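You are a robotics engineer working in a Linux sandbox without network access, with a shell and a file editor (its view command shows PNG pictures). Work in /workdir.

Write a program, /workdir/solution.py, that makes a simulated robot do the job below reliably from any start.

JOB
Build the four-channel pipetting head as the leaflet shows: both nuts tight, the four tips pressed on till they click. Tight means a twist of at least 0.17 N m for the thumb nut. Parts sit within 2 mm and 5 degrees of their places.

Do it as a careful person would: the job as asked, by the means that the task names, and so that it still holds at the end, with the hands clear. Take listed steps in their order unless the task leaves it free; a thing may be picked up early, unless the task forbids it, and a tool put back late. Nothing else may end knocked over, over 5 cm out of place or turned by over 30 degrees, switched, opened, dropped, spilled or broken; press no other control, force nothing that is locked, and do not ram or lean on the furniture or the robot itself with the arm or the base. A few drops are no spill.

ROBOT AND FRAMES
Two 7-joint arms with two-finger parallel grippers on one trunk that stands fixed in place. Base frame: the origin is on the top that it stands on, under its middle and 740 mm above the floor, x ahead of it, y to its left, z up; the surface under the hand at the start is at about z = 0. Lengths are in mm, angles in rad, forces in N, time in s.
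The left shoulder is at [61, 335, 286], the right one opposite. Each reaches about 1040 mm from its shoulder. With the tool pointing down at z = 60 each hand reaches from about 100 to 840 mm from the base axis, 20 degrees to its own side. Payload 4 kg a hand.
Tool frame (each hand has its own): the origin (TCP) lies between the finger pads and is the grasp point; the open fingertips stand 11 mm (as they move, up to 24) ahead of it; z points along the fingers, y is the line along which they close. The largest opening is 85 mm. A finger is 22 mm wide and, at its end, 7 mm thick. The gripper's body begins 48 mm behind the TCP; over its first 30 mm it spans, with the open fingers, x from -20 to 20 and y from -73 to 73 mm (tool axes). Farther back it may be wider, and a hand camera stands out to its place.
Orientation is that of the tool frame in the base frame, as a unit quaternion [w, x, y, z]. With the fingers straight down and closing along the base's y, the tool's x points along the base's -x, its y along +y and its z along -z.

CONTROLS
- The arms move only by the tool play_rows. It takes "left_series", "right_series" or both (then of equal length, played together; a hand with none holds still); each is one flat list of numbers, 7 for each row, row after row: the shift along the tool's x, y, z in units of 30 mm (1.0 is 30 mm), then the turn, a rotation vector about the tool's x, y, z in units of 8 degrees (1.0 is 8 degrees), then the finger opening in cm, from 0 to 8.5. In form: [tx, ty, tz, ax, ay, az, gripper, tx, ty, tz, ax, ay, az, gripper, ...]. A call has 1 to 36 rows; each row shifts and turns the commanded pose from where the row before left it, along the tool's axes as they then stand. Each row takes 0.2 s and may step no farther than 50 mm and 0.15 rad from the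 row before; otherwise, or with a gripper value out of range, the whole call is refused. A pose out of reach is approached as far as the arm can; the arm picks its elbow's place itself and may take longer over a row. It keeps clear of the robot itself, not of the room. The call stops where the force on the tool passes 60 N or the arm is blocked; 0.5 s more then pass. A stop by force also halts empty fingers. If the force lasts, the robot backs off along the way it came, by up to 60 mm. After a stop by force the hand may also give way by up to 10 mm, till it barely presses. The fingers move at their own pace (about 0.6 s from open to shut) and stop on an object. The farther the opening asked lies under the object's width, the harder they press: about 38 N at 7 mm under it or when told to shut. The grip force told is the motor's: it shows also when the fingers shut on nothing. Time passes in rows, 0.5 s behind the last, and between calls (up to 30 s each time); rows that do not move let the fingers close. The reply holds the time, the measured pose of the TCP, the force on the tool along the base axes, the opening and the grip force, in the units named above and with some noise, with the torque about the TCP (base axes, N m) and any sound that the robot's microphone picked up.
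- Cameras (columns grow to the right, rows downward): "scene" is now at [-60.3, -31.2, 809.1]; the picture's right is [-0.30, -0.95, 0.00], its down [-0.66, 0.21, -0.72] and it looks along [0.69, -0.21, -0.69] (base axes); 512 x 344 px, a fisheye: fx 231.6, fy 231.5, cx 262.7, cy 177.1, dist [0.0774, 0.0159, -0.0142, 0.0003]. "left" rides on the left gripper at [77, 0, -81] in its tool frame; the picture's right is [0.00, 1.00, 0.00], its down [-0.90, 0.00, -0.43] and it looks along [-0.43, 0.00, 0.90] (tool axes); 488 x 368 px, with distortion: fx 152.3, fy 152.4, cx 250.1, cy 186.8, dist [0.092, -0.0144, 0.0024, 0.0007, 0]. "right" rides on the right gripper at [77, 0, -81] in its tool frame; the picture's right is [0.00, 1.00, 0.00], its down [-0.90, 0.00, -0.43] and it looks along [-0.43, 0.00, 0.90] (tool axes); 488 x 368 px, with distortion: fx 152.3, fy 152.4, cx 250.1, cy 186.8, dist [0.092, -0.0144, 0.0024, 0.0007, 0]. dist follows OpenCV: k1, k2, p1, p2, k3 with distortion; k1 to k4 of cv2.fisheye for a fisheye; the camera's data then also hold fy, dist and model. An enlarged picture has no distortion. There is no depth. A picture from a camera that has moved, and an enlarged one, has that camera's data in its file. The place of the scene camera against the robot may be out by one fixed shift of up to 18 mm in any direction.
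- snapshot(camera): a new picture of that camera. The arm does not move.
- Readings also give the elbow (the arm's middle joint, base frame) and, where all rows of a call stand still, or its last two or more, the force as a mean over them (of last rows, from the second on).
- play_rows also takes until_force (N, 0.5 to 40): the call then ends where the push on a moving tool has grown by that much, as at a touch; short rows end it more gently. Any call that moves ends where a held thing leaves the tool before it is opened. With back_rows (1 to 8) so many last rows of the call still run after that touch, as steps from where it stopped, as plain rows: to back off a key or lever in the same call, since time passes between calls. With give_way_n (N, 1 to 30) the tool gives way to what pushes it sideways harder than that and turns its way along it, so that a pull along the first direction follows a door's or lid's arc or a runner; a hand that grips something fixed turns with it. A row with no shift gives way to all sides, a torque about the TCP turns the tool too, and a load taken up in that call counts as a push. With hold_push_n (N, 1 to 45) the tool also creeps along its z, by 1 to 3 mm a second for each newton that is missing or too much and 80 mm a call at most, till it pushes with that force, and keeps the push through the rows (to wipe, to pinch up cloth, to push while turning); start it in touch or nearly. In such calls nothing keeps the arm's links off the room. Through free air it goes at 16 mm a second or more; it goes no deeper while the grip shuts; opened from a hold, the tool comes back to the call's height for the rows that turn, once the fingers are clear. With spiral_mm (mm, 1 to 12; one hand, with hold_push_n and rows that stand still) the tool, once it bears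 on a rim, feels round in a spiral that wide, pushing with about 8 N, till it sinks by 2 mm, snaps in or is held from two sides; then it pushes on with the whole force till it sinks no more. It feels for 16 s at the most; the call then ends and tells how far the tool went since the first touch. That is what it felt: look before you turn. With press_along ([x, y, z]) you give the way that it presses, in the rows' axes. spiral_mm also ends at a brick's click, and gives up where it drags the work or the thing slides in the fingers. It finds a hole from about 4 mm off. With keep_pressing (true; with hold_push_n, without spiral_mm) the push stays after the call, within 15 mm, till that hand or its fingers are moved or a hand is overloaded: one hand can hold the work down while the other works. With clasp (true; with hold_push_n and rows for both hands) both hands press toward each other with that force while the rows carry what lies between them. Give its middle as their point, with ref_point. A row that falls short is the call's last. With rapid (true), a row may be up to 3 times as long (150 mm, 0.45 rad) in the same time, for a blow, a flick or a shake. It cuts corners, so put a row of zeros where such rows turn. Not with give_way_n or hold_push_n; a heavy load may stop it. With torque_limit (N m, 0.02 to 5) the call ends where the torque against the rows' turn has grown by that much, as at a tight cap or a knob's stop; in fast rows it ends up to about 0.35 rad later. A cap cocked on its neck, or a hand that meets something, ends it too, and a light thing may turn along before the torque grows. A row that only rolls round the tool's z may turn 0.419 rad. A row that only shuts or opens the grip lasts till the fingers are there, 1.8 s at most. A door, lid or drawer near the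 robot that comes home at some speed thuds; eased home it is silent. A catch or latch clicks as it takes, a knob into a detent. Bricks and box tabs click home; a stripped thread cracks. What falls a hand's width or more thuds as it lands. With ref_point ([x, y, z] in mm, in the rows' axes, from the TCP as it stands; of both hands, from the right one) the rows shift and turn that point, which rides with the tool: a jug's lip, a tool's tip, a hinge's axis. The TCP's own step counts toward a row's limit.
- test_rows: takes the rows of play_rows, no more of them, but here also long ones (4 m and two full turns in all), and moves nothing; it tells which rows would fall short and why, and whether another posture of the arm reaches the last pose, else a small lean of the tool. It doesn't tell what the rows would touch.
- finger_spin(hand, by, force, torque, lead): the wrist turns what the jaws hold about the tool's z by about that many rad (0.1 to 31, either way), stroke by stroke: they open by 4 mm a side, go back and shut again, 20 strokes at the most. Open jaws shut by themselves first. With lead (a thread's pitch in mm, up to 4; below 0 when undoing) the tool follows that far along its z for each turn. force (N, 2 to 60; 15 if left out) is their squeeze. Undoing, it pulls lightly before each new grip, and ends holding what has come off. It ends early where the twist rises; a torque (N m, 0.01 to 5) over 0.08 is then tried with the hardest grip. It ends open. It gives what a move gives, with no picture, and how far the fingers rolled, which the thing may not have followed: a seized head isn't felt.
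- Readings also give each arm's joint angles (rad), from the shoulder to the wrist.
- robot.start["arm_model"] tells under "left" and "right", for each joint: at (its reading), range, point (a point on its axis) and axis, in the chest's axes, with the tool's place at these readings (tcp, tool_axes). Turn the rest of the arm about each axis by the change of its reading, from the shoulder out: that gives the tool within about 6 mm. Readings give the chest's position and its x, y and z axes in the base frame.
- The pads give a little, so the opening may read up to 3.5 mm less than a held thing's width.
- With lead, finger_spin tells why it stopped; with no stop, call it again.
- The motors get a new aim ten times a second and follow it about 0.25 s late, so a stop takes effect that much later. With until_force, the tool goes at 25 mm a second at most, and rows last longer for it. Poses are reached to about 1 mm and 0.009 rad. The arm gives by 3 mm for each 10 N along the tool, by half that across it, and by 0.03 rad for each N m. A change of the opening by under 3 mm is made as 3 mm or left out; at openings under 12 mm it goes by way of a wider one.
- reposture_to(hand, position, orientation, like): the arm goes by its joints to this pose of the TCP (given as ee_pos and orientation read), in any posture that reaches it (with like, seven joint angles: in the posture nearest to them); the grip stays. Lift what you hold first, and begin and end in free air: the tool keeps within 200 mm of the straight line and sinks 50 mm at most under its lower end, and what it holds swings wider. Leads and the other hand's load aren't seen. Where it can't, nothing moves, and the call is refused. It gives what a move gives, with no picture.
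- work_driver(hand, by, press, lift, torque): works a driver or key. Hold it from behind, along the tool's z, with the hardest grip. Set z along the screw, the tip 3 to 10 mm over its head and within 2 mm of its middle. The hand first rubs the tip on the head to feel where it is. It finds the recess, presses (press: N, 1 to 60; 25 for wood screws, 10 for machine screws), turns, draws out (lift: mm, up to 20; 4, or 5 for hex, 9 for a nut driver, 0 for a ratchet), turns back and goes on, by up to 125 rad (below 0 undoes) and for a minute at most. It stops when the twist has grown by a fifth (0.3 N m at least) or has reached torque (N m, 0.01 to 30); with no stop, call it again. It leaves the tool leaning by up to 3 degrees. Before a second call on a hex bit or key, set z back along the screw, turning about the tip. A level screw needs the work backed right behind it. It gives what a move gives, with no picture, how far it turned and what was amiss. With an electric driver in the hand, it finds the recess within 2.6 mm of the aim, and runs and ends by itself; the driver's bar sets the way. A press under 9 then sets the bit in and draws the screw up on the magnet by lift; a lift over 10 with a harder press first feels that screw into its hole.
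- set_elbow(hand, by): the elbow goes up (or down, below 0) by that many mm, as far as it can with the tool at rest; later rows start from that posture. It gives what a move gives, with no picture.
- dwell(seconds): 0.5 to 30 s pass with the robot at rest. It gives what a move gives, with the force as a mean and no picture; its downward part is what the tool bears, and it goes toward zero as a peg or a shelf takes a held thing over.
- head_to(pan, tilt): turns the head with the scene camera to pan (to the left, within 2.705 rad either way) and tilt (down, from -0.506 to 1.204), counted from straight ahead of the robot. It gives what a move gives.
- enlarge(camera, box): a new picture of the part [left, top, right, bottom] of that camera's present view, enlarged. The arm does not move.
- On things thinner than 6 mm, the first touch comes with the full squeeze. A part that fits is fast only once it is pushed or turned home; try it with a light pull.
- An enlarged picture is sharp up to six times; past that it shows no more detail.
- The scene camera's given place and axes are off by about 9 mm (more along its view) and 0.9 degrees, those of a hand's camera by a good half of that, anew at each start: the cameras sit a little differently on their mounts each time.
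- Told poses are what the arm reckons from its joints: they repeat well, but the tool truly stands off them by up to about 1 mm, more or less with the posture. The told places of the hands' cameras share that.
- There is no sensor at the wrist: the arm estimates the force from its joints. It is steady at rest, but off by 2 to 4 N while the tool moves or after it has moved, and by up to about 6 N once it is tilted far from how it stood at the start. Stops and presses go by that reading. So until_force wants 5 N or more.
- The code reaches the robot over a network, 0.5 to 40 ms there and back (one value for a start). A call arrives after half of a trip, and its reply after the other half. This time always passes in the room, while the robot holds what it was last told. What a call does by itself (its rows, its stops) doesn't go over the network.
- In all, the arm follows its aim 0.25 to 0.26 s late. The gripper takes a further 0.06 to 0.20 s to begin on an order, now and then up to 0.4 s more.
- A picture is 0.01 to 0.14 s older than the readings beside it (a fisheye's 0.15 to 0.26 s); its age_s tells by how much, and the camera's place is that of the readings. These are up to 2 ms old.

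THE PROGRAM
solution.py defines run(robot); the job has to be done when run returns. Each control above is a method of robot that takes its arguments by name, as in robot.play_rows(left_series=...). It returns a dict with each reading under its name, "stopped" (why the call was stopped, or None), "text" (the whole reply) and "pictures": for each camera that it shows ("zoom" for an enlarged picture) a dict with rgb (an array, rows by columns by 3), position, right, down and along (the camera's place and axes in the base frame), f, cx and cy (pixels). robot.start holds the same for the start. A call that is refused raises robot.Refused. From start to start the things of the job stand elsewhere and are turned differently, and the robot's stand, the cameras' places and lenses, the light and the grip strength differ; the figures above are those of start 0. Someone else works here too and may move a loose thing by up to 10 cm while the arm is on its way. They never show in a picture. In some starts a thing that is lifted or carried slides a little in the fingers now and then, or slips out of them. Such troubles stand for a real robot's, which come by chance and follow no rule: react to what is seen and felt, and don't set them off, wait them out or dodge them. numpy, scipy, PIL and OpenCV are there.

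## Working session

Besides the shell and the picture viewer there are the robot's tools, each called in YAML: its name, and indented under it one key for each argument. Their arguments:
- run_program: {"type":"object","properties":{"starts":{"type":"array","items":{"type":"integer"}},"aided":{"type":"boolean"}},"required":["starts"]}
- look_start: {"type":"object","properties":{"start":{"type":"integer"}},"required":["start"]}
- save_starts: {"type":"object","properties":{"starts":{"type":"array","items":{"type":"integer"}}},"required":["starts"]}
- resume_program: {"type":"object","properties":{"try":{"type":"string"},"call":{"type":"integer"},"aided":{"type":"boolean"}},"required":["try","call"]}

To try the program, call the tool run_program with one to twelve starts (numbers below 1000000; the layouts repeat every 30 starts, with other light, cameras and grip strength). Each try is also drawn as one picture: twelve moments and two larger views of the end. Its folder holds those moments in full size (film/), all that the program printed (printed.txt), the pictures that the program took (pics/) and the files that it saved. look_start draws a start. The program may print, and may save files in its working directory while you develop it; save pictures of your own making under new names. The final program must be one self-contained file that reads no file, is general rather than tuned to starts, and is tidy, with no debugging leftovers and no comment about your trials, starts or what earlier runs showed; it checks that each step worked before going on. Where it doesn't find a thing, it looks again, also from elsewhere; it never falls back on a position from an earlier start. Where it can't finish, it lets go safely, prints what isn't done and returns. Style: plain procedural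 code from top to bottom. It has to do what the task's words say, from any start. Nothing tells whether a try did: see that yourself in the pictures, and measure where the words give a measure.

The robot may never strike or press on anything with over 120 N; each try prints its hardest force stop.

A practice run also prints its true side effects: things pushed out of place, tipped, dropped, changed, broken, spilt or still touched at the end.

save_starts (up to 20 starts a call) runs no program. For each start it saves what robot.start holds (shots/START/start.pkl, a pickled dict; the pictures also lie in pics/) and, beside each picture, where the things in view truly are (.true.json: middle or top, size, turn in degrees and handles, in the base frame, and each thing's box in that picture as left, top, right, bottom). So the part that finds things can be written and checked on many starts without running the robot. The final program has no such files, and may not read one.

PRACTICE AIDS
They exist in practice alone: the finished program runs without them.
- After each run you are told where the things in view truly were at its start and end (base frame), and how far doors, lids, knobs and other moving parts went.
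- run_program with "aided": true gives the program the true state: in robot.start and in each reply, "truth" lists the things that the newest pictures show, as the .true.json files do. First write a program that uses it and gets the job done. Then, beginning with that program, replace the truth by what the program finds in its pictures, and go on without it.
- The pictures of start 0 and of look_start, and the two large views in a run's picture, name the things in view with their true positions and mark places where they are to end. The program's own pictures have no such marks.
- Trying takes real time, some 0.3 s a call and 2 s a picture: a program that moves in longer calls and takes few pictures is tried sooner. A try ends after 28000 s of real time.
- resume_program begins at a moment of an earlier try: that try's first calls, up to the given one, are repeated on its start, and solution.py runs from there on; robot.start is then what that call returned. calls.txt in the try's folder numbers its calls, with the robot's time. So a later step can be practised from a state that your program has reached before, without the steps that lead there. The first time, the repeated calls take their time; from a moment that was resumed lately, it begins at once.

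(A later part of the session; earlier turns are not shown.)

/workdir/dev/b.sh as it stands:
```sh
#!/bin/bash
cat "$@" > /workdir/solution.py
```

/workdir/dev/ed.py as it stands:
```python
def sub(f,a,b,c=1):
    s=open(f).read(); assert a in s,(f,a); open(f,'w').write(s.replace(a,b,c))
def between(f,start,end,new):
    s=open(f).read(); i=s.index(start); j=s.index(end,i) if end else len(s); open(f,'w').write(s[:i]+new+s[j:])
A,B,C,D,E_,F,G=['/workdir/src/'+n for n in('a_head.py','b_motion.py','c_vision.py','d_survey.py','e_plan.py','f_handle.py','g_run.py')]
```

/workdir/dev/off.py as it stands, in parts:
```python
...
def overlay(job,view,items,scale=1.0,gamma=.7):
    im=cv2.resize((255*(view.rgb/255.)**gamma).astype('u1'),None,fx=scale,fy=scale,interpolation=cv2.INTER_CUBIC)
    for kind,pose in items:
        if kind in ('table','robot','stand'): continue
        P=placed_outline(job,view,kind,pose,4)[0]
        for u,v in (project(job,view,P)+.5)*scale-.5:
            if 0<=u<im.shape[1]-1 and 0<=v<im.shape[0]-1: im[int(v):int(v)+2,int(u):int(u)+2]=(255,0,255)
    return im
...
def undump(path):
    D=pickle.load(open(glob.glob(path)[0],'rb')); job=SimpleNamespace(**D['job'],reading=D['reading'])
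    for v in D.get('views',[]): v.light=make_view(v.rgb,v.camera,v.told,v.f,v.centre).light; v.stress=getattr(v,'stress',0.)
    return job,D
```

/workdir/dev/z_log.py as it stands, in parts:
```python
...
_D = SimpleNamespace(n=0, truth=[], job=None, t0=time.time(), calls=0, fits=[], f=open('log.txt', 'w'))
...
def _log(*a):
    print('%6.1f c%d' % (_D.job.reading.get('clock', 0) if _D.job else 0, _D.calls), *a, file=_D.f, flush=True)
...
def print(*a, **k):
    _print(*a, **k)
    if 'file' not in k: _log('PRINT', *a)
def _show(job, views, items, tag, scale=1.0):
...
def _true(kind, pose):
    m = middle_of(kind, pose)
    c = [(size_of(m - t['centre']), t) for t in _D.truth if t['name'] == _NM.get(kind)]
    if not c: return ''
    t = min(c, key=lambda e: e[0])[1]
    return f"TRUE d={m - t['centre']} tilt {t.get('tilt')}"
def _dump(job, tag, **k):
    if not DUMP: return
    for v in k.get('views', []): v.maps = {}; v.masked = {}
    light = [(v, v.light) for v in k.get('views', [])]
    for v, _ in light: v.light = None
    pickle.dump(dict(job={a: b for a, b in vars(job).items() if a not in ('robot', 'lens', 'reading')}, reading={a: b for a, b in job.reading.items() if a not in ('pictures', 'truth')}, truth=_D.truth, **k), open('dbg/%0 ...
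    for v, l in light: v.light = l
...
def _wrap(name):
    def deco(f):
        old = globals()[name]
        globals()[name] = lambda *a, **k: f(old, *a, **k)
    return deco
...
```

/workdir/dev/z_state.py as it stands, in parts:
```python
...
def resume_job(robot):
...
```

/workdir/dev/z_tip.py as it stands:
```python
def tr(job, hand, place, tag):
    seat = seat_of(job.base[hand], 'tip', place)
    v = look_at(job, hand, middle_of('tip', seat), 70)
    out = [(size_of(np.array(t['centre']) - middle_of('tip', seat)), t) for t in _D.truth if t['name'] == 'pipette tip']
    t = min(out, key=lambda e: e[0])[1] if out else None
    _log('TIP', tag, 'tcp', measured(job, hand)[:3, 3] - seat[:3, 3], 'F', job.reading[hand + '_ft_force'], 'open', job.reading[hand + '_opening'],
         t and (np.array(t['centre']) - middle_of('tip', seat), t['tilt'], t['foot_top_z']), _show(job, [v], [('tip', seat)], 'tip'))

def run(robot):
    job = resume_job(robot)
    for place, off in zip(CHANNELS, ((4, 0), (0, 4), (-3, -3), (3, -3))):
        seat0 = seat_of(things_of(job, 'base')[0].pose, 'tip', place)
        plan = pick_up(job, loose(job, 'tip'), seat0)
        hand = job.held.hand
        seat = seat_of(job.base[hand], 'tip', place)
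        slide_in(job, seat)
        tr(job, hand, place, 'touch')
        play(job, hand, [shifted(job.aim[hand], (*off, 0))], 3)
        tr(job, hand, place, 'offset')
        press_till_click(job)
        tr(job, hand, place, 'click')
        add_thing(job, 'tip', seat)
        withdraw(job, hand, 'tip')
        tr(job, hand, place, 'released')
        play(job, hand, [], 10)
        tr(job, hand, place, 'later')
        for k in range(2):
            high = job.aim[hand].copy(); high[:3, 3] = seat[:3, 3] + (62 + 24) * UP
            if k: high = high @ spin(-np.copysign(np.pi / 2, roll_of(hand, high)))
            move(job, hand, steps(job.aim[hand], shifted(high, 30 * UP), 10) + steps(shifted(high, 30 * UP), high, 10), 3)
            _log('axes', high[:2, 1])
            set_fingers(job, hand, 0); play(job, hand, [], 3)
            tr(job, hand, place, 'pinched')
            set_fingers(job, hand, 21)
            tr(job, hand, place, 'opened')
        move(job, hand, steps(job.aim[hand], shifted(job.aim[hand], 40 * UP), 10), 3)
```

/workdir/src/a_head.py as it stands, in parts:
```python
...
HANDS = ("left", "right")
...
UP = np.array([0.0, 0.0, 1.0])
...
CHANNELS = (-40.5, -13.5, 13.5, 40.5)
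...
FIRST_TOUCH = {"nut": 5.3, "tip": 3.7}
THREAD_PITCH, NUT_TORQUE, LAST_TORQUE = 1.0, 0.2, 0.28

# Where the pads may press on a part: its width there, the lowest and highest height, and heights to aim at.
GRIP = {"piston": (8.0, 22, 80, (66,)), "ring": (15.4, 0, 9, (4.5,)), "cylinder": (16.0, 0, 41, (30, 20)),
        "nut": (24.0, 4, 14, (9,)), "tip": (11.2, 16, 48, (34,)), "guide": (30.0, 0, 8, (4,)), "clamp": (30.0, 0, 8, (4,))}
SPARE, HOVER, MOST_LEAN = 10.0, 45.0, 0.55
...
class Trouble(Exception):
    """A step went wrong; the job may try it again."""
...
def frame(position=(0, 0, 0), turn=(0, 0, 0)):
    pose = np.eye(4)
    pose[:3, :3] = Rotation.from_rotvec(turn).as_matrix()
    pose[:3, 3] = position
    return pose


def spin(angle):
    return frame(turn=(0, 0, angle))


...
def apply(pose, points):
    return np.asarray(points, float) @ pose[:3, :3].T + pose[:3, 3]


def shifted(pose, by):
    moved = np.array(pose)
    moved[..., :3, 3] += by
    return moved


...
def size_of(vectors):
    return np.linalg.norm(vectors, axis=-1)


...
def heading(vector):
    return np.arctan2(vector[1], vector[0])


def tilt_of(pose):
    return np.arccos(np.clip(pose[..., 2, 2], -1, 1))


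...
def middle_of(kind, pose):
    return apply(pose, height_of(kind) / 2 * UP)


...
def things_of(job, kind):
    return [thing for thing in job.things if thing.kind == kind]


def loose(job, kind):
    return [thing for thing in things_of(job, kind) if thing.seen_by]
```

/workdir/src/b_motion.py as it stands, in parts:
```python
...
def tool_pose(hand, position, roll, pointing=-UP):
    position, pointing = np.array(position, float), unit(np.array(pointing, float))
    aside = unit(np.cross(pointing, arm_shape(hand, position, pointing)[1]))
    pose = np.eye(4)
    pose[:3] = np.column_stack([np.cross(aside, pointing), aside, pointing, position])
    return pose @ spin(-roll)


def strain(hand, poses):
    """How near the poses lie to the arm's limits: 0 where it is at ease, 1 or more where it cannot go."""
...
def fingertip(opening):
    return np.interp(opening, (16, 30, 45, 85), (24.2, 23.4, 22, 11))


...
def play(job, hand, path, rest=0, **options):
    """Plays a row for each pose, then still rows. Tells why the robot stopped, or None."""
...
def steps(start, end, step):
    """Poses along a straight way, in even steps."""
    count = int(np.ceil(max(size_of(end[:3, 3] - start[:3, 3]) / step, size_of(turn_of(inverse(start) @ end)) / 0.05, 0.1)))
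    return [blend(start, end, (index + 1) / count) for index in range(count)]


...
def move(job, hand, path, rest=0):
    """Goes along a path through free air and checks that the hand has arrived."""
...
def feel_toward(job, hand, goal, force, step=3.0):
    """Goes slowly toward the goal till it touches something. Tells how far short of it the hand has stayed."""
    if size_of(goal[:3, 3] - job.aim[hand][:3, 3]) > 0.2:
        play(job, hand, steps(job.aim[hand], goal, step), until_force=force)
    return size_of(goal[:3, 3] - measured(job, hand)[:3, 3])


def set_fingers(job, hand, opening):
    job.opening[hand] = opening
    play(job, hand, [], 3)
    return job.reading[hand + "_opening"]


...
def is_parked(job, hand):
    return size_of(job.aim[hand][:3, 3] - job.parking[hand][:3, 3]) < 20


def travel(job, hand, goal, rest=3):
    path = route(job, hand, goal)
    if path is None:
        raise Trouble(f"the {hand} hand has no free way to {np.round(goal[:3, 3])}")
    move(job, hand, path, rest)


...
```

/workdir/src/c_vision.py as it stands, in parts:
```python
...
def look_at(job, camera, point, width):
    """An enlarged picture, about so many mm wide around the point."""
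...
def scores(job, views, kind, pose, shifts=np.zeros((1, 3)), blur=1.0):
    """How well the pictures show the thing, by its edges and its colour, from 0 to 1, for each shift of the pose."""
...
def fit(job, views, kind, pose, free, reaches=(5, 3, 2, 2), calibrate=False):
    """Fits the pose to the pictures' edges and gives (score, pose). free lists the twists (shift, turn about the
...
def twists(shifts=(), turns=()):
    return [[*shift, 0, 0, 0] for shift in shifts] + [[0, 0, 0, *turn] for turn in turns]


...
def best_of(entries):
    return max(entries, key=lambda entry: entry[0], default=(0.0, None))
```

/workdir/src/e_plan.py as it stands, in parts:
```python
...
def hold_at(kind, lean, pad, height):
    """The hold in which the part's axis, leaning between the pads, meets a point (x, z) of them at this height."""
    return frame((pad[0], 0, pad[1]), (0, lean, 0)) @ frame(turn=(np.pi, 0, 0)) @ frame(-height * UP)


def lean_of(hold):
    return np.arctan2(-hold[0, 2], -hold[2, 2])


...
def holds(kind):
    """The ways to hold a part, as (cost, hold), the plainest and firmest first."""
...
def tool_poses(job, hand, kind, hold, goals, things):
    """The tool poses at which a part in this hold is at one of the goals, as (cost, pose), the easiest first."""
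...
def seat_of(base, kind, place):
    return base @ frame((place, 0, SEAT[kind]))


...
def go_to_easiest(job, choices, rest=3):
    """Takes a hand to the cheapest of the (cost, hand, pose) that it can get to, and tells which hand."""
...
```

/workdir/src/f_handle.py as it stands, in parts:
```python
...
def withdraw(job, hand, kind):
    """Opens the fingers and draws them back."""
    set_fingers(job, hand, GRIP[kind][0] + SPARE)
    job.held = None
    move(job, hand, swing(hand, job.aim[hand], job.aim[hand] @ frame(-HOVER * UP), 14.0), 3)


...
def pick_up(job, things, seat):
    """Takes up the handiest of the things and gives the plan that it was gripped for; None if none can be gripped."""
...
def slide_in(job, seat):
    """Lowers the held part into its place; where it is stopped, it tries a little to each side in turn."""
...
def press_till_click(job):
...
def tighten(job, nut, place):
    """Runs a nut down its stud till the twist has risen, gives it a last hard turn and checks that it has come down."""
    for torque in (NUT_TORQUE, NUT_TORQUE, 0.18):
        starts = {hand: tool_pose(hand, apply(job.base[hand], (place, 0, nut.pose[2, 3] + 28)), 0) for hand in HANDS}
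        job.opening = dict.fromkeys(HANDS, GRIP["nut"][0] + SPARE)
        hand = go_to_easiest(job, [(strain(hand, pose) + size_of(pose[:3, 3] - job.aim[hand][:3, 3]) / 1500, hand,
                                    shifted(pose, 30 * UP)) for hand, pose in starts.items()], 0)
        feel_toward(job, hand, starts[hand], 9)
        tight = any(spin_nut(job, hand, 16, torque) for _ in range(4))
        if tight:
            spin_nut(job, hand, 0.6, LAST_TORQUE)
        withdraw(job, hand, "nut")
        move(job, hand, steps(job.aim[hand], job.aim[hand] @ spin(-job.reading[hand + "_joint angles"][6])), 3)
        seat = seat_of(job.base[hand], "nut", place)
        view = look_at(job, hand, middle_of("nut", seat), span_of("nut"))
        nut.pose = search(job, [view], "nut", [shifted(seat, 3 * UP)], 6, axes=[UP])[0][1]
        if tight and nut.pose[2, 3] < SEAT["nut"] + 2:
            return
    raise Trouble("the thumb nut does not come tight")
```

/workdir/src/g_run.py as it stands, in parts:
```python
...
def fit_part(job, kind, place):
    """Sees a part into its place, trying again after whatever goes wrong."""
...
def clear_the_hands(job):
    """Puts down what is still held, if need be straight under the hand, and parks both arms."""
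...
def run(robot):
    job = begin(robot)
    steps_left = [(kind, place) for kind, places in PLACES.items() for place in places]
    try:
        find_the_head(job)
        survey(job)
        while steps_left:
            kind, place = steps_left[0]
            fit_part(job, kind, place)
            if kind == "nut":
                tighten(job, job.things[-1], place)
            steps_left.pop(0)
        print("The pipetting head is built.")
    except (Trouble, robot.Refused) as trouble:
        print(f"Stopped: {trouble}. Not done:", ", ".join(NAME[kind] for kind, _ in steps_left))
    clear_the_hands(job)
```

```bash
cd /workdir; grep -E "TIP|axes|grasp|heard" runs/024_start35/log.txt | cut -c1-200
```

```text
1068.5 c12 grasp tip right hold [ 0.   0.  46.2] lean -0.00 tilt 0.00 roll 1.13 strain 0.45
1086.1 c24 TIP touch tcp [ 0.34 -0.58 52.3 ] F [-0.2, -3.1, 9.6] open 11.2 (array([0.14, 0.52, 5.  ]), 1, [133.0, 217.0]) 003_tip.jpg
1087.4 c26 TIP offset tcp [ 1.74 -0.28 52.2 ] F [-3.8, -3.3, 9.9] open 11.2 (array([2.14, 0.52, 5.  ]), 1, [133.0, 217.0]) 004_tip.jpg
1087.4 c27     play_rows stopped: None heard: snap
1090.0 c28 TIP click tcp [ 1.54  0.12 46.6 ] F [-6.0, -7.3, 25.2] open 11.2 (array([1.14, 1.52, 0.  ]), 1, [127.0, 212.0]) 005_tip.jpg
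1094.0 c31 TIP released tcp [ 4.34 -1.38 78.8 ] F [-0.1, -2.4, 0.4] open 20.8 (array([0.14, 0.52, 0.  ]), 0, [127.0, 212.0]) 006_tip.jpg
1096.5 c33 TIP later tcp [ 4.34 -1.38 78.9 ] F [-0.1, -2.5, 0.3] open 20.8 (array([0.14, 0.52, 0.  ]), 0, [127.0, 212.0]) 007_tip.jpg
1099.1 c34 axes [1. 0.]
1101.5 c37 TIP pinched tcp [ 0.34 -0.08 85.8 ] F [1.1, -1.3, 2.9] open 6.4 (array([0.14, 0.52, 0.  ]), 0, [128.0, 212.0]) 008_tip.jpg
1102.8 c39 TIP opened tcp [ 0.34 -0.08 85.8 ] F [1.1, -1.3, 2.9] open 20.8 (array([1.14, 0.52, 0.  ]), 0, [127.0, 212.0]) 009_tip.jpg
1111.4 c41 axes [-0.  1.]
1113.9 c44 TIP pinched tcp [-0.06 -0.88 84.6 ] F [2.2, -1.5, 2.0] open 6.4 (array([ 1.14, -0.48,  0.  ]), 1, [127.0, 212.0]) 010_tip.jpg
1115.2 c46 TIP opened tcp [-0.06 -0.78 84.5 ] F [2.1, -1.4, 1.7] open 20.8 (array([0.14, 0.52, 0.  ]), 0, [127.0, 212.0]) 011_tip.jpg
1138.9 c59 grasp tip left hold [ 0.   0.  46.2] lean -0.00 tilt 0.00 roll -0.72 strain 0.01
1155.8 c71 TIP touch tcp [ 0.81  0.34 51.5 ] F [2.2, -0.2, 10.4] open 11.2 (array([ 1.31, -0.96,  5.  ]), 1, [133.0, 217.0]) 014_tip.jpg
1157.2 c73 TIP offset tcp [ 0.71  2.14 51.3 ] F [0.8, -4.7, 9.7] open 11.2 (array([1.31, 1.04, 5.  ]), 1, [133.0, 217.0]) 015_tip.jpg
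1157.2 c74     play_rows stopped: None heard: snap
1159.7 c75 TIP click tcp [ 0.21  2.04 45.1 ] F [-3.0, -2.5, 25.9] open 11.2 (array([0.31, 1.04, 0.  ]), 0, [127.0, 212.0]) 016_tip.jpg
1164.0 c78 TIP released tcp [ 0.01  4.64 79.1 ] F [0.9, -1.8, -0.3] open 20.8 (array([0.31, 0.04, 0.  ]), 0, [127.0, 212.0]) 017_tip.jpg
1166.5 c80 TIP later tcp [ 0.01  4.64 79.  ] F [0.9, -1.8, -0.4] open 20.8 (array([0.31, 0.04, 0.  ]), 0, [127.0, 212.0]) 018_tip.jpg
1169.1 c81 axes [-1.   -0.01]
1171.7 c84 TIP pinched tcp [-0.29 -0.06 85.4 ] F [1.8, -0.4, 2.9] open 6.4 (array([0.31, 0.04, 0.  ]), 0, [128.0, 212.0]) 019_tip.jpg
1173.0 c86 TIP opened tcp [-0.39  0.04 85.6 ] F [1.8, -0.7, 2.4] open 20.8 (array([0.31, 0.04, 0.  ]), 0, [127.0, 212.0]) 020_tip.jpg
1181.7 c88 axes [-0.01  1.  ]
1184.3 c91 TIP pinched tcp [ 0.01  0.24 84.4 ] F [2.0, -2.0, 1.3] open 6.4 (array([0.31, 0.04, 0.  ]), 0, [128.0, 212.0]) 021_tip.jpg
1185.6 c93 TIP opened tcp [ 0.01  0.24 84.4 ] F [2.0, -2.0, 1.2] open 20.8 (array([0.31, 0.04, 0.  ]), 0, [127.0, 212.0]) 022_tip.jpg
1207.3 c107 grasp tip right hold [ 0.   0.  46.2] lean -0.00 tilt 0.00 roll 0.66 strain 0.54
1224.8 c119 TIP touch tcp [-0.15  1.02 51.7 ] F [2.1, -3.2, 8.6] open 10.9 (array([-0.05,  2.52,  5.  ]), 2, [133.0, 217.0]) 025_tip.jpg
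1226.1 c121 TIP offset tcp [-1.65 -0.48 51.3 ] F [5.1, 0.2, 5.7] open 10.9 (array([-2.05,  0.52,  5.  ]), 2, [133.0, 217.0]) 026_tip.jpg
1226.1 c122     play_rows stopped: None heard: snap
1228.6 c123 TIP click tcp [-1.05 -0.78 45.7 ] F [2.5, -3.8, 23.8] open 10.9 (array([-1.05,  0.52, -1.  ]), 0, [127.0, 212.0]) 027_tip.jpg
1232.7 c126 TIP released tcp [-3.75 -2.98 78.7 ] F [2.6, -1.4, -1.3] open 20.8 (array([-0.05,  0.52,  0.  ]), 0, [127.0, 212.0]) 028_tip.jpg
1235.3 c128 TIP later tcp [-3.75 -2.98 78.7 ] F [2.5, -1.4, -1.2] open 20.8 (array([-0.05,  0.52,  0.  ]), 0, [127.0, 212.0]) 029_tip.jpg
1237.8 c129 axes [ 0.92 -0.38]
1240.4 c132 TIP pinched tcp [ 0.05  0.52 86.3 ] F [2.1, -2.6, 1.5] open 6.1 (array([-0.05,  0.52,  0.  ]), 1, [127.0, 212.0]) 030_tip.jpg
1241.7 c134 TIP opened tcp [ 0.05  0.62 86.4 ] F [1.8, -2.5, 1.2] open 20.8 (array([-0.05,  0.52,  0.  ]), 0, [127.0, 212.0]) 031_tip.jpg
1250.4 c136 axes [0.38 0.92]
1252.8 c139 TIP pinched tcp [-0.15  0.42 84.8 ] F [2.4, -0.6, 1.3] open 6.4 (array([-0.05,  0.52,  0.  ]), 1, [127.0, 212.0]) 032_tip.jpg
1254.1 c141 TIP opened tcp [-0.15  0.52 84.8 ] F [2.1, -0.8, 1.2] open 20.8 (array([-0.05,  0.52,  0.  ]), 0, [127.0, 212.0]) 033_tip.jpg
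1276.0 c154 grasp tip left hold [ 0.   0.  46.2] lean -0.00 tilt 0.00 roll 1.01 strain 0.00
1294.7 c166 TIP touch tcp [-0.05 -0.97 53.8 ] F [0.9, -1.3, 1.7] open 10.9 (array([-0.35,  0.03,  5.  ]), 0, [133.0, 217.0]) 036_tip.jpg
1296.0 c168 TIP offset tcp [ 1.25 -2.87 53.8 ] F [-3.6, 2.0, 3.8] open 10.9 (array([ 1.65, -2.97,  5.  ]), 3, [133.0, 218.0]) 037_tip.jpg
1296.0 c169     play_rows stopped: None heard: snap
1298.5 c170 TIP click tcp [ 1.55 -5.07 48.2 ] F [-4.6, 2.6, 20.3] open 10.9 (array([ 1.65, -6.97,  0.  ]), 10, [127.0, 213.0]) 038_tip.jpg
1303.0 c173 TIP released tcp [ 3.05 -4.37 85.6 ] F [1.2, -2.0, 1.5] open 20.8 (array([ 0.65, -3.97,  0.  ]), 6, [128.0, 213.0]) 039_tip.jpg
1305.5 c175 TIP later tcp [ 3.05 -4.37 85.6 ] F [1.3, -2.1, 1.5] open 20.8 (array([ 0.65, -3.97,  0.  ]), 6, [128.0, 213.0]) 040_tip.jpg
1308.0 c176 axes [-1.   -0.02]
1310.4 c179 TIP pinched tcp [ 0.25 -0.07 85.5 ] F [1.7, -0.9, 2.6] open 6.4 (array([-0.35, -3.97,  0.  ]), 6, [128.0, 213.0]) 041_tip.jpg
1311.8 c181 TIP opened tcp [ 0.25 -0.17 85.5 ] F [1.7, -0.8, 2.6] open 20.8 (array([ 0.65, -3.97,  0.  ]), 6, [128.0, 213.0]) 042_tip.jpg
1320.4 c183 axes [-0.02  1.  ]
1323.0 c186 TIP pinched tcp [ 0.25 -0.87 84.9 ] F [1.6, -1.4, 2.3] open 6.4 (array([ 0.65, -0.97,  1.  ]), 2, [128.0, 213.0]) 043_tip.jpg
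1324.3 c188 TIP opened tcp [ 0.25 -0.87 84.9 ] F [1.6, -1.5, 2.3] open 20.8 (array([ 0.65, -2.97,  0.  ]), 4, [128.0, 213.0]) 044_tip.jpg
```

```bash
cd /workdir && python3 - <<'E'
s=open('dev/z_tip.py').read()
s=s[:s.index("def run(robot)")]+'''
def run(robot):
    job = resume_job(robot)
    place = CHANNELS[0]
    seat0 = seat_of(things_of(job, 'base')[0].pose, 'tip', place)
    plan = pick_up(job, loose(job, 'tip'), seat0)
    hand = job.held.hand
    seat = seat_of(job.base[hand], 'tip', place)
    slide_in(job, seat)
    here = job.aim[hand].copy(); soft = here[:3, 0] * [1, 1, 0]
    _log('axes soft', soft)
    def at(h, foot, d=0):
        p = here.copy(); p[:3, 3] = seat[:3, 3] * [1, 1, 0] + (foot + h + 24.2) * UP + d * soft
        return p
    def go(p, rest=2): play(job, hand, steps(job.aim[hand], p, 4.0), rest)
    for h in (13.5, 17, 20, 25, 32, 48):
        set_fingers(job, hand, 17); go(at(h, 133.3)); 
        tr(job, hand, place, f'h={h} open')
        set_fingers(job, hand, 0); play(job, hand, [], 2)
        go(at(h, 132.5, 4)); tr(job, hand, place, f'h={h} +4')
        go(at(h, 132.5, -4)); tr(job, hand, place, f'h={h} -4')
        go(at(h, 132.5, 1)); go(at(h, 132.5, 0))
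    set_fingers(job, hand, 17); go(at(30, 133.3)); set_fingers(job, hand, 0); play(job, hand, [], 2)
    go(at(30, 133.3, 4)); press_till_click(job); tr(job, hand, place, 'click')
    set_fingers(job, hand, 21); go(at(20, 128)); tr(job, hand, place, 'released')
    set_fingers(job, hand, 0); play(job, hand, [], 2); go(at(20, 128, -2)); feel_toward(job, hand, at(20, 116, -2), 22, 1.5); tr(job, hand, place, 'repressed')
    set_fingers(job, hand, 21); go(at(20, 128)); tr(job, hand, place, 'released')
    for d in (-2, -4, -7):
        go(at(45, 128)); set_fingers(job, hand, 0); play(job, hand, [], 2); go(at(45, 128, d)); tr(job, hand, place, f'bent {d}')
        set_fingers(job, hand, 21); tr(job, hand, place, 'released')
    go(at(20, 128)); set_fingers(job, hand, 0); play(job, hand, [], 2)
    for up in (3, 6, 9, 12):
        go(at(20, 128 + up)); tr(job, hand, place, f'pulled {up}')
    set_fingers(job, hand, 21)
    move(job, hand, steps(job.aim[hand], shifted(job.aim[hand], 90 * UP), 10), 3)
'''
open('dev/z_tip.py','w').write(s)
E
dev/b.sh src/*.py dev/z_log.py dev/z_state.py dev/z_tip.py
```

```text
(no output)
```

resume_program:
  try: "022_start35"
  call: 423
  aided: true

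```text
start 35: the program ran to its end; ended at 1201 s after 145 calls; force stops 0; side effects: none; picture: runs/025_start35/film.png
truly, at the start (base frame, mm): piston middle [292.0, 284.0, 46.0], turned 61.0 degrees; seal ring middle [234.0, 63.0, 5.0], turned 3.0 degrees; cylinder middle [426.0, -225.0, 32.0], turned 2.0 degrees; piston middle [271.0, 247.0, 46.0], turned 61.0 degrees; seal ring middle [382.0, 210.0, 5.0], turned -60.0 degrees; cylinder middle [254.0, -225.0, 32.0], turned -157.0 degrees; piston middle [251.0, 210.0, 46.0], turned 61.0 degrees; seal ring middle [368.0, 486.0, 5.0], turned -171.0 degrees; cylinder middle [456.0, -175.0, 32.0], turned 90.0 degrees; piston middle [231.0, 173.0, 46.0], turned 61.0 degrees; seal ring middle [495.0, 130.0, 5.0], turned -17.0 degrees; cylinder middle [361.0, 39.0, 40.0], turned -108.0 degrees; guide plate middle [487.0, 311.0, 18.0], turned -104.0 degrees; clamp plate middle [545.0, 296.0, 18.0], turned -104.0 degrees; pipette tip middle [401.0, -146.0, 54.0], turned 81.0 degrees; pipette tip middle [394.0, -188.0, 54.0], turned 81.0 degrees
truly, at the end (base frame, mm): seal ring middle [330.0, 15.0, 75.0], turned 5.0 degrees; cylinder middle [330.0, 69.0, 111.0], turned 103.0 degrees; seal ring middle [330.0, 69.0, 75.0], turned -15.0 degrees; cylinder middle [330.0, 15.0, 111.0], turned -157.0 degrees; seal ring middle [330.0, 96.0, 75.0], turned 11.0 degrees; cylinder middle [330.0, 96.0, 111.0], turned 164.0 degrees; seal ring middle [330.0, 42.0, 75.0], turned -73.0 degrees; cylinder middle [330.0, 42.0, 111.0], turned 163.0 degrees; guide plate middle [330.0, 55.0, 66.0], turned -90.0 degrees; clamp plate middle [330.0, 56.0, 124.0], turned -90.0 degrees; pipette tip middle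 [401.0, -146.0, 54.0], turned 81.0 degrees; pipette tip middle [394.0, -188.0, 54.0], turned 81.0 degrees; pipette tip middle [131.0, 218.0, 10.0], turned -138.0 degrees; pipette tip middle [382.0, -271.0, 54.0], turned 81.0 degrees; thumb nut middle [330.0, -23.0, 134.0], turned 34.0 degrees; thumb nut middle [330.0, 133.0, 134.0], turned -22.0 degrees
```

```bash
cd /workdir; grep -E "TIP|axes|grasp|heard" runs/025_start35/log.txt | cut -c1-200
```

```text
1068.5 c12 grasp tip right hold [ 0.   0.  46.2] lean -0.00 tilt 0.00 roll 1.13 strain 0.45
1086.0 c23 axes soft [-0.  1. -0.]
1089.1 c26 TIP h=13.5 open tcp [ 0.84 -0.38 41.7 ] F [1.2, -2.3, 2.0] open 16.8 (array([0.14, 0.52, 5.  ]), 0, [133.0, 217.0]) 003_tip.jpg
1092.6 c30 TIP h=13.5 +4 tcp [ 0.34  1.12 42.7 ] F [0.4, -7.0, 5.7] open 12.0 (array([0.14, 1.52, 5.  ]), 0, [133.0, 218.0]) 004_tip.jpg
1094.0 c32 TIP h=13.5 -4 tcp [ 0.04 -1.78 42.8 ] F [1.4, 3.7, 3.1] open 12.0 (array([ 0.14, -1.48,  6.  ]), 1, [134.0, 218.0]) 005_tip.jpg
1099.0 c37 TIP h=17 open tcp [ 0.44 -0.48 46.  ] F [0.8, -1.2, 1.2] open 17.3 (array([0.14, 1.52, 6.  ]), 0, [134.0, 218.0]) 006_tip.jpg
1102.5 c41 TIP h=17 +4 tcp [ 0.24  1.12 46.  ] F [-0.2, -6.4, 5.1] open 11.5 (array([0.14, 3.52, 6.  ]), 3, [133.0, 218.0]) 007_tip.jpg
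1103.9 c43 TIP h=17 -4 tcp [ 0.14 -1.98 46.3 ] F [1.4, 3.2, 2.3] open 11.5 (array([0.14, 0.52, 6.  ]), 1, [134.0, 218.0]) 008_tip.jpg
1108.7 c48 TIP h=20 open tcp [ 0.34 -0.38 49.1 ] F [1.4, -2.0, 0.3] open 16.8 (array([0.14, 1.52, 6.  ]), 1, [134.0, 218.0]) 009_tip.jpg
1112.5 c52 TIP h=20 +4 tcp [ 0.44  1.62 49.2 ] F [0.8, -6.6, 3.8] open 11.2 (array([0.14, 4.52, 6.  ]), 5, [133.0, 218.0]) 010_tip.jpg
1113.8 c54 TIP h=20 -4 tcp [ 0.14 -1.38 49.  ] F [2.1, 2.3, 1.8] open 11.2 (array([0.14, 1.52, 6.  ]), 2, [134.0, 218.0]) 011_tip.jpg
1118.8 c59 TIP h=25 open tcp [ 0.04  0.02 54.2 ] F [2.2, -2.7, -0.3] open 16.8 (array([0.14, 2.52, 6.  ]), 2, [134.0, 218.0]) 012_tip.jpg
1122.4 c63 TIP h=25 +4 tcp [ 0.24  2.02 54.  ] F [1.4, -7.4, 2.6] open 11.2 (array([0.14, 4.52, 6.  ]), 5, [134.0, 218.0]) 013_tip.jpg
1123.7 c65 TIP h=25 -4 tcp [-0.06 -1.68 54.3 ] F [1.8, 0.4, 1.8] open 11.2 (array([0.14, 0.52, 6.  ]), 1, [134.0, 218.0]) 014_tip.jpg
1128.8 c70 TIP h=32 open tcp [ 0.04  0.02 60.4 ] F [1.3, -2.6, 0.0] open 16.3 (array([0.14, 1.52, 6.  ]), 2, [134.0, 218.0]) 015_tip.jpg
1132.3 c74 TIP h=32 +4 tcp [-0.06  2.82 61.2 ] F [1.0, -5.5, 2.5] open 10.9 (array([0.14, 5.52, 6.  ]), 6, [133.0, 218.0]) 016_tip.jpg
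1133.6 c76 TIP h=32 -4 tcp [-0.06 -1.98 61.2 ] F [0.6, 0.5, 1.2] open 10.9 (array([0.14, 0.52, 6.  ]), 1, [134.0, 218.0]) 017_tip.jpg
1139.3 c81 TIP h=48 open tcp [ 0.54 -0.28 77.4 ] F [1.4, -2.2, -0.5] open 17.3 (array([0.14, 1.52, 6.  ]), 1, [134.0, 218.0]) 018_tip.jpg
1143.0 c85 TIP h=48 +4 tcp [ 0.54  3.42 77.2 ] F [1.6, -4.4, 2.4] open 8.8 (array([0.14, 4.52, 6.  ]), 5, [134.0, 218.0]) 019_tip.jpg
1144.4 c87 TIP h=48 -4 tcp [ 0.24 -3.68 77.2 ] F [1.9, 1.1, 2.5] open 8.8 (array([ 0.14, -1.48,  6.  ]), 2, [134.0, 218.0]) 020_tip.jpg
1153.3 c95     play_rows stopped: None heard: snap
1155.8 c96 TIP click tcp [ 0.44  4.52 53.3 ] F [1.5, -3.8, 14.8] open 10.9 (array([1.14, 4.52, 0.  ]), 5, [127.0, 212.0]) 021_tip.jpg
1158.9 c99 TIP released tcp [-0.06 -0.58 43.9 ] F [3.2, -0.6, 0.2] open 21.1 (array([0.14, 3.52, 0.  ]), 3, [127.0, 212.0]) 022_tip.jpg
1165.0 c104 TIP repressed tcp [ 0.14 -1.98 43.7 ] F [2.4, 0.2, 0.6] open 11.2 (array([0.14, 1.52, 0.  ]), 3, [127.0, 212.0]) 023_tip.jpg
1167.6 c107 TIP released tcp [-0.26 -0.28 43.9 ] F [3.0, -1.4, -0.1] open 20.8 (array([0.14, 1.52, 0.  ]), 3, [127.0, 212.0]) 024_tip.jpg
1173.7 c112 TIP bent -2 tcp [ 0.04 -0.98 69.2 ] F [2.3, -0.1, -0.2] open 9.1 (array([0.14, 0.52, 0.  ]), 2, [128.0, 212.0]) 025_tip.jpg
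1175.0 c114 TIP released tcp [ 0.24 -2.08 69.3 ] F [3.4, -2.5, 0.4] open 20.3 (array([0.14, 1.52, 0.  ]), 2, [127.0, 212.0]) 026_tip.jpg
1179.6 c119 TIP bent -4 tcp [ 0.34 -2.68 69.1 ] F [1.7, 0.6, 0.9] open 9.1 (array([ 0.14, -0.48,  0.  ]), 1, [128.0, 212.0]) 027_tip.jpg
1181.2 c121 TIP released tcp [ 0.24 -3.78 68.9 ] F [2.2, -2.4, 1.1] open 20.3 (array([0.14, 0.52, 0.  ]), 1, [128.0, 212.0]) 028_tip.jpg
1186.0 c126 TIP bent -7 tcp [ 0.14 -4.98 69.2 ] F [2.4, 1.2, 1.3] open 9.1 (array([ 0.14, -3.48,  0.  ]), 4, [127.0, 212.0]) 029_tip.jpg
1187.3 c128 TIP released tcp [ 0.64 -6.88 69.1 ] F [2.1, -1.8, 1.2] open 20.3 (array([ 0.14, -1.48,  0.  ]), 2, [127.0, 212.0]) 030_tip.jpg
1193.0 c133 TIP pulled 3 tcp [ 0.04 -0.38 45.1 ] F [2.0, -1.6, -4.0] open 11.2 (array([ 0.14, -1.48,  1.  ]), 2, [129.0, 213.0]) 031_tip.jpg
1194.1 c135 TIP pulled 6 tcp [ 0.24 -0.18 48.6 ] F [1.9, -1.7, -4.7] open 11.2 (array([ 0.14, -1.48,  4.  ]), 2, [132.0, 217.0]) 032_tip.jpg
1194.1 c136     play_rows stopped: None heard: pop
1195.2 c137 TIP pulled 9 tcp [ 0.24  0.02 54.1 ] F [1.8, -1.7, 1.2] open 11.2 (array([ 0.14, -1.48,  9.  ]), 2, [137.0, 222.0]) 033_tip.jpg
1196.4 c139 TIP pulled 12 tcp [ 0.24 -0.18 55.7 ] F [2.1, -1.5, 0.0] open 11.2 (array([ 0.14, -1.48, 11.  ]), 2, [139.0, 224.0]) 034_tip.jpg
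```

```bash
cd /workdir && cat > dev/e11.py <<'E'
exec(open('dev/off.py').read())
def lean_fit(job, views, seat):
    leans = [seat @ frame(turn=(x, y, 0)) for x, y in product(np.arange(-0.12, 0.121, 0.02), repeat=2)]
    best = max(leans, key=lambda pose: scores(job, views, "tip", pose, blur=2.0)[0])
    free = [[*np.cross(turn, 42 * UP), *turn] for turn in 0.05 * np.eye(3)[:2]] + twists(0.2*np.eye(3))
    return fit(job, views, "tip", best, free)
ims=[]
for f in sorted(glob.glob(sys.argv[1])):
    job,D=undump(f)
    if D['kind']!='tip': continue
    t=time.time(); s,p=lean_fit(job,D['views'],D['seat'])
    tr=[(np.array(t['centre'])-middle_of('tip',D['seat']),t['tilt']) for t in D['truth'] if t['name']=='pipette tip' and size_of(np.array(t['centre'])-middle_of('tip',D['seat']))<10]
    print(f[5:],'%.2f'%s,middle_of('tip',p)-middle_of('tip',D['seat']),'%.1f'%np.degrees(tilt_of(p)),tr,'%.1fs'%(time.time()-t))
    ims.append(cv2.resize(overlay(job,D['views'][0],[('tip',p)]),(330,330)))
while len(ims)%5: ims.append(ims[0]*0)
cv2.imwrite('pics/e11.png',np.vstack([np.hstack(ims[i:i+5]) for i in range(0,len(ims),5)])[...,::-1])
E
python3 dev/e11.py 'runs/022*/dbg/*seat.pkl'
```

```text
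022_start33/dbg/054_seat.pkl 0.53 [ 0.63 -1.18 -0.13] 1.8 [(array([ 1.01, -0.04,  0.  ]), 1)] 0.2s
022_start33/dbg/057_seat.pkl 0.50 [ 0.79 -2.55 -0.11] 3.7 [(array([ 1.12, -1.04,  0.  ]), 3)] 0.3s
022_start33/dbg/061_seat.pkl 0.49 [ 0.26 -3.46 -0.2 ] 4.8 [] 0.2s
022_start33/dbg/064_seat.pkl 0.42 [ 0.91 -0.66 -0.01] 1.5 [] 0.2s
022_start34/dbg/061_seat.pkl 0.51 [ 0.32 -0.13 -0.04] 0.5 [(array([ 1.41, -0.14,  0.  ]), 0)] 0.2s
022_start34/dbg/065_seat.pkl 0.43 [ 0.04 -1.3  -0.04] 1.8 [] 0.2s
022_start34/dbg/069_seat.pkl 0.48 [ 0.14 -1.22 -0.05] 1.8 [(array([ 0.91, -1.14,  0.  ]), 2)] 0.2s
022_start34/dbg/072_seat.pkl 0.39 [ 0.19 -0.46 -0.02] 0.7 [] 0.2s
022_start35/dbg/056_seat.pkl 0.67 [-0.04  0.87 -0.03] 1.2 [] 0.2s
022_start35/dbg/059_seat.pkl 0.49 [ 0.5  -0.19 -0.03] 0.7 [(array([0.31, 0.04, 0.  ]), 0)] 0.2s
022_start35/dbg/062_seat.pkl 0.67 [-0.04 -0.16 -0.01] 0.3 [] 0.2s
022_start35/dbg/065_seat.pkl 0.45 [ 0.04 -2.09 -0.02] 2.9 [(array([-0.35, -2.97,  0.  ]), 5)] 0.2s
022_start40/dbg/064_seat.pkl 0.66 [ 0.29  0.84 -0.  ] 1.3 [] 0.2s
022_start40/dbg/068_seat.pkl 0.68 [-0.72 -1.69 -0.03] 2.5 [(array([ 0.24, -0.25,  0.  ]), 1)] 0.2s
022_start40/dbg/079_seat.pkl 0.53 [-0.64 -1.08  0.02] 1.5 [] 0.2s
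022_start40/dbg/082_seat.pkl 0.68 [ 1.44  2.36 -0.09] 3.8 [(array([2.37, 2.75, 0.  ]), 4)] 0.2s
022_start40/dbg/085_seat.pkl 0.60 [ 0.59  1.4  -0.04] 2.0 [] 0.2s
```

View /workdir/pics/e11.png

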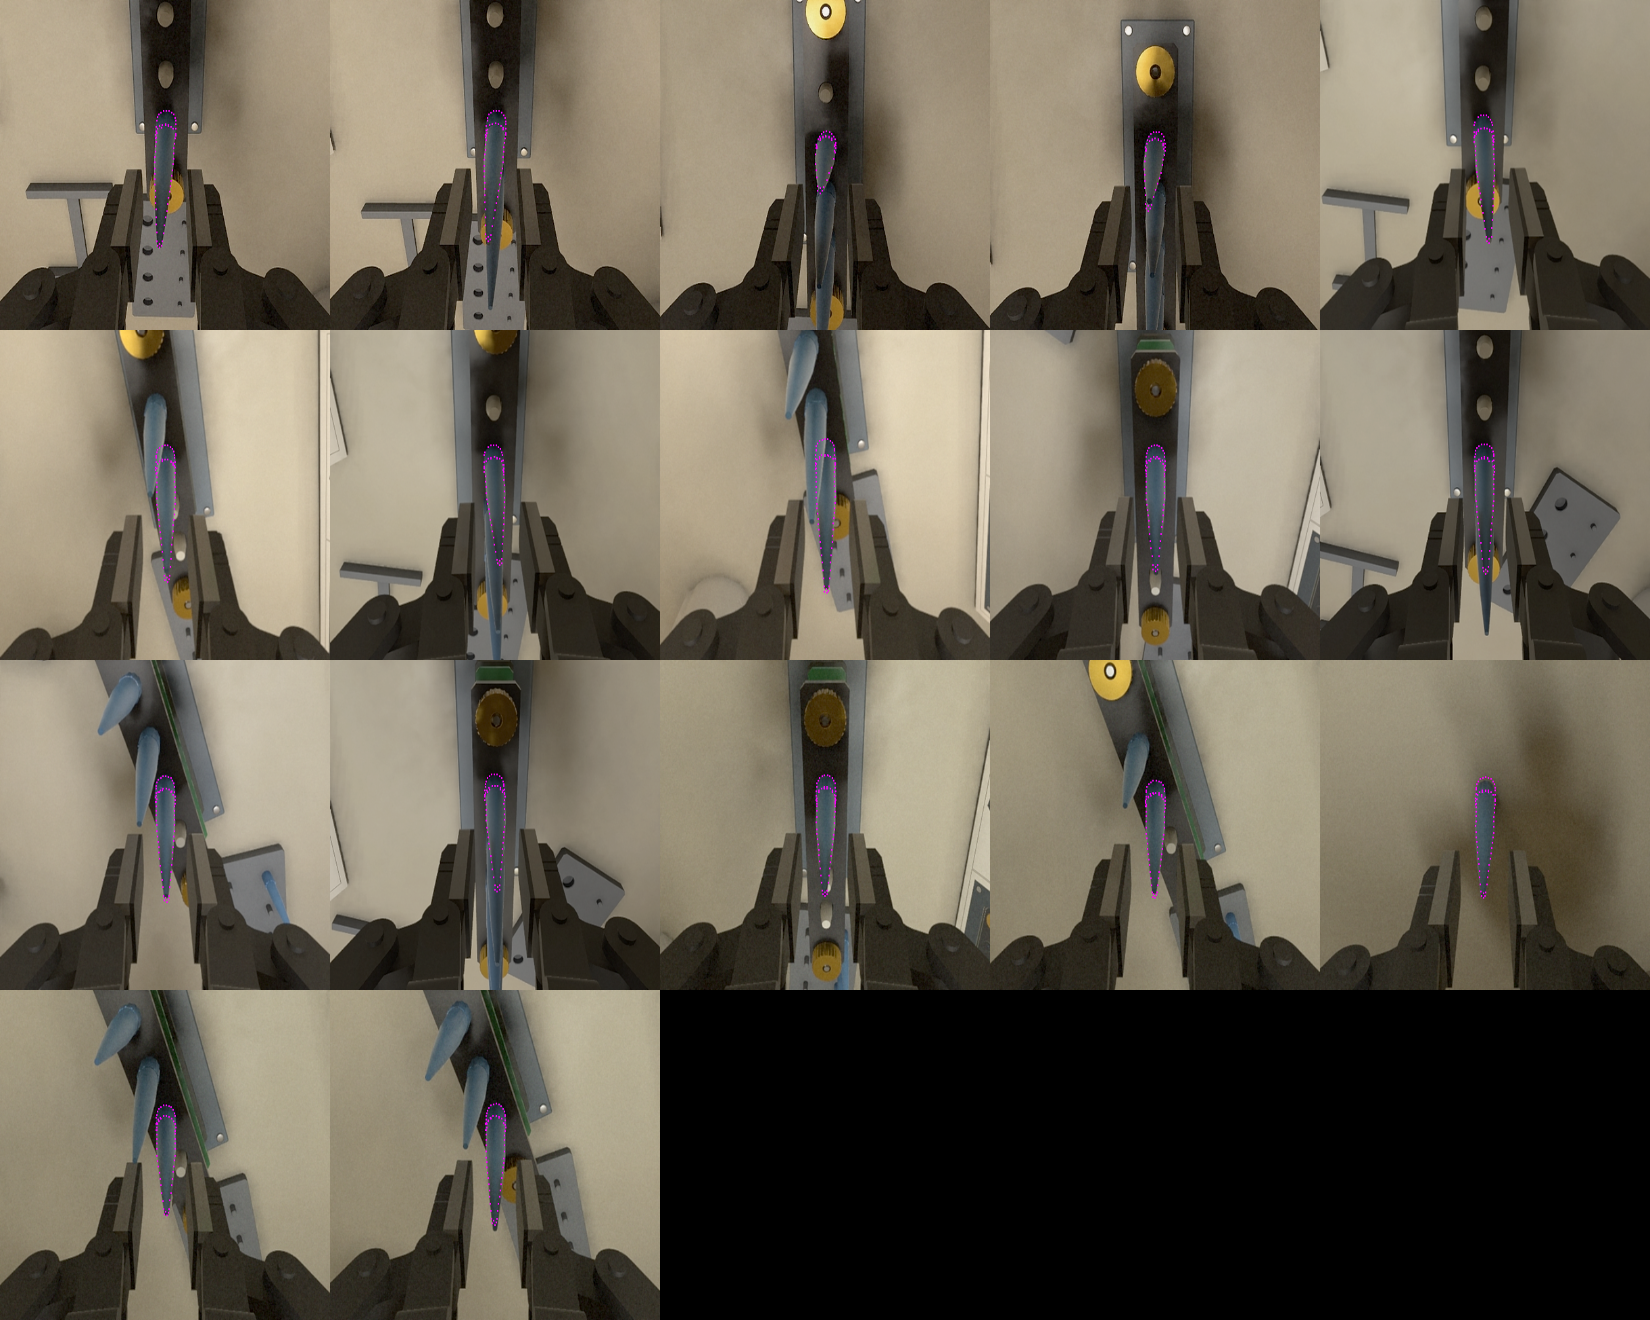

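```bash
cd /workdir && python3 - <<'E'
exec(open('dev/ed.py').read())
sub(A,'"tip": (11.2, 16, 48, (34,))','"tip": (11.6, 12, 34, (25.5,))')
sub(F,'''    raise Trouble("the thumb nut does not come tight")
''','''    raise Trouble("the thumb nut does not come tight")


def leaning_tips(job, hand):
    """Looks at the row of tips from two sides and gives (seat, pose) for each that stands off its place."""
    base, views, found = job.base[hand], [], []
    job.opening[hand] = 85.0
    for yaws in ((0.85, 0.85 - np.pi), (-0.85, np.pi - 0.85)):
        poses = [base @ spin(yaw) @ frame((33, 0, 250), (np.pi, 0, 0)) for yaw in yaws]
        go_to_easiest(job, [(strain(hand, pose), hand, pose) for pose in poses])
        views.append(look_at(job, hand, apply(base, 170 * UP), 150))
    free = [[*np.cross(turn, middle_of("tip", np.eye(4))), *turn] for turn in 0.05 * np.eye(3)[:2]] + twists(0.3 * np.eye(3))
    for seat in [seat_of(base, "tip", place) for place in CHANNELS]:
        leans = [seat @ frame(turn=(x, y, 0)) for x, y in product(np.arange(-0.12, 0.121, 0.015), repeat=2)]
        pose = fit(job, views, "tip", best_of((scores(job, views, "tip", lean, blur=2.0)[0], lean) for lean in leans)[1], free)[1]
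        found += [(seat, pose)] * bool(size_of(middle_of("tip", pose) - middle_of("tip", seat)) > MOST_OFF)
    return found


def ease_upright(job, hand, seat, pose):
    """Takes a leaning tip near its point and brings it upright in ever smaller circles, since it springs back."""
    height, others = 62.0, [thing for thing in job.things if size_of(thing.pose[:3, 3] - seat[:3, 3]) > 9]
    upright = tool_poses(job, hand, "tip", hold_at("tip", 0, (0, fingertip(0) - 2), height), [(0, seat)], others)[0][1]
    lean = apply(pose, height * UP) - apply(seat, height * UP)
    job.opening[hand] = GRIP["tip"][0] + SPARE
    travel(job, hand, shifted(upright, lean + HOVER * UP), 0)
    if feel_toward(job, hand, shifted(upright, lean), 9, 4.0) < 3:
        set_fingers(job, hand, 0.0)
        turns = heading(lean) + np.linspace(0, 6 * np.pi, 32)
        radii = np.linspace(6, 0, 32)
        play(job, hand, [shifted(upright, (r * np.cos(turn), r * np.sin(turn), 0)) for r, turn in zip(radii, turns)], 2)
    withdraw(job, hand, "tip")


def line_up_the_tips(job):
    """A tip stays as it clicked, so each is measured, and set straight if it leans."""
    hand = min(HANDS, key=lambda hand: strain(hand, tool_pose(hand, apply(job.base[hand], 250 * UP), 0)) + is_parked(job, hand) / 2)
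    for _ in range(3):
        leaning = leaning_tips(job, hand)
        if not leaning:
            return
        for seat, pose in leaning:
            ease_upright(job, hand, seat, pose)
    if leaning_tips(job, hand):
        raise Trouble("a tip still leans a little")
''')
sub(A,'THREAD_PITCH, NUT_TORQUE, LAST_TORQUE = 1.0, 0.2, 0.28\n','THREAD_PITCH, NUT_TORQUE, LAST_TORQUE = 1.0, 0.2, 0.28\nMOST_OFF = 1.2\n')
sub(G,'''            steps_left.pop(0)
''','''            if (kind, place) == ("tip", CHANNELS[-1]):
                line_up_the_tips(job)
            steps_left.pop(0)
''')
s=open('dev/z_log.py').read()
s+='''@_wrap('leaning_tips')
def _(old, job, hand):
    r = old(job, hand); views = _D.last[0]; _dump(job, 'tips', views=views)
    for (s, p), place in zip(_D.fits[-4:], CHANNELS):
        seat = seat_of(job.base[hand], 'tip', place)
        _log('  tip', '%.2f' % s, middle_of('tip', p) - middle_of('tip', seat), 'tilt %.1f' % np.degrees(tilt_of(p)), _true('tip', p))
    _log('leaning', len(r), hand, _show(job, views, [('tip', p) for s, p in _D.fits[-4:]], 'tips'))
    return r
'''
open('dev/z_log.py','w').write(s)
s=open('dev/z_tip.py').read()
s=s[:s.index("def run(robot)")]+'''
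_K = [0]
@_wrap('press_till_click')
def _(old, job):
    _K[0] += 1; hand = job.held.hand
    if _K[0] in (2, 3):
        set_fingers(job, hand, 17); play(job, hand, [shifted(job.aim[hand], 12 * UP)], 2); set_fingers(job, hand, 0); play(job, hand, [], 2)
        play(job, hand, [job.aim[hand] @ frame((4.5 * (-1) ** _K[0], 2, 0))], 2)
    old(job)
def run(robot):
    job = resume_job(robot)
    for place in CHANNELS:
        fit_part(job, 'tip', place)
    line_up_the_tips(job)
    clear_the_hands(job)
'''
open('dev/z_tip.py','w').write(s)
E
python3 - <<'E'
exec(open('/workdir/dev/off.py').read())
for c,h in holds('tip')[:8]: print('%.2f'%c,h[:3,3],'%.2f'%lean_of(h), apply(h,84*UP))
print(min(apply(h,84*UP)[2] for c,h in holds('tip')))
E
dev/b.sh src/*.py dev/z_log.py dev/z_state.py dev/z_tip.py
```

```text
0.25 [ 0.   0.  37.7] -0.00 [  0.   -0.  -46.3]
0.55 [-6.31  0.   36.91] -0.25 [ 14.47  -0.   -44.48]
0.55 [ 6.31  0.   36.91] 0.25 [-14.47  -0.   -44.48]
0.57 [-4.   0.  37.7] -0.00 [ -4.   -0.  -46.3]
0.57 [ 4.   0.  37.7] -0.00 [  4.   -0.  -46.3]
0.75 [ 0.   0.  41.7] -0.00 [  0.   -0.  -42.3]
0.80 [-12.23   0.    34.58] -0.50 [ 28.05  -0.   -39.14]
0.80 [12.23  0.   34.58] 0.50 [-28.05  -0.   -39.14]
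-46.3
```

resume_program:
  try: "022_start35"
  call: 423
  aided: true

```text
start 35: the program ran to its end; ended at 1322 s after 161 calls; force stops 0; side effects: none; picture: runs/026_start35/film.png
truly, at the start (base frame, mm): piston middle [292.0, 284.0, 46.0], turned 61.0 degrees; seal ring middle [234.0, 63.0, 5.0], turned 3.0 degrees; cylinder middle [426.0, -225.0, 32.0], turned 2.0 degrees; piston middle [271.0, 247.0, 46.0], turned 61.0 degrees; seal ring middle [382.0, 210.0, 5.0], turned -60.0 degrees; cylinder middle [254.0, -225.0, 32.0], turned -157.0 degrees; piston middle [251.0, 210.0, 46.0], turned 61.0 degrees; seal ring middle [368.0, 486.0, 5.0], turned -171.0 degrees; cylinder middle [456.0, -175.0, 32.0], turned 90.0 degrees; piston middle [231.0, 173.0, 46.0], turned 61.0 degrees; seal ring middle [495.0, 130.0, 5.0], turned -17.0 degrees; cylinder middle [361.0, 39.0, 40.0], turned -108.0 degrees; guide plate middle [487.0, 311.0, 18.0], turned -104.0 degrees; clamp plate middle [545.0, 296.0, 18.0], turned -104.0 degrees; pipette tip middle [401.0, -146.0, 54.0], turned 81.0 degrees; pipette tip middle [394.0, -188.0, 54.0], turned 81.0 degrees
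truly, at the end (base frame, mm): seal ring middle [330.0, 15.0, 75.0], turned 4.0 degrees; cylinder middle [330.0, 69.0, 111.0], turned 99.0 degrees; seal ring middle [330.0, 69.0, 75.0], turned -16.0 degrees; cylinder middle [330.0, 15.0, 111.0], turned -168.0 degrees; seal ring middle [330.0, 96.0, 75.0], turned 10.0 degrees; cylinder middle [330.0, 96.0, 111.0], turned 166.0 degrees; seal ring middle [330.0, 42.0, 75.0], turned -73.0 degrees; cylinder middle [330.0, 42.0, 111.0], turned 163.0 degrees; guide plate middle [330.0, 55.0, 66.0], turned -90.0 degrees; clamp plate middle [330.0, 56.0, 124.0], turned -90.0 degrees; pipette tip middle [330.0, 15.0, 170.0], turned -33.0 degrees; pipette tip middle [330.0, 69.0, 170.0], turned 88.0 degrees; pipette tip middle [330.0, 96.0, 170.0], turned 90.0 degrees; pipette tip middle [330.0, 41.0, 170.0], turned 124.0 degrees; thumb nut middle [330.0, -23.0, 134.0], turned 34.0 degrees; thumb nut middle [330.0, 133.0, 134.0], turned -22.0 degrees
```

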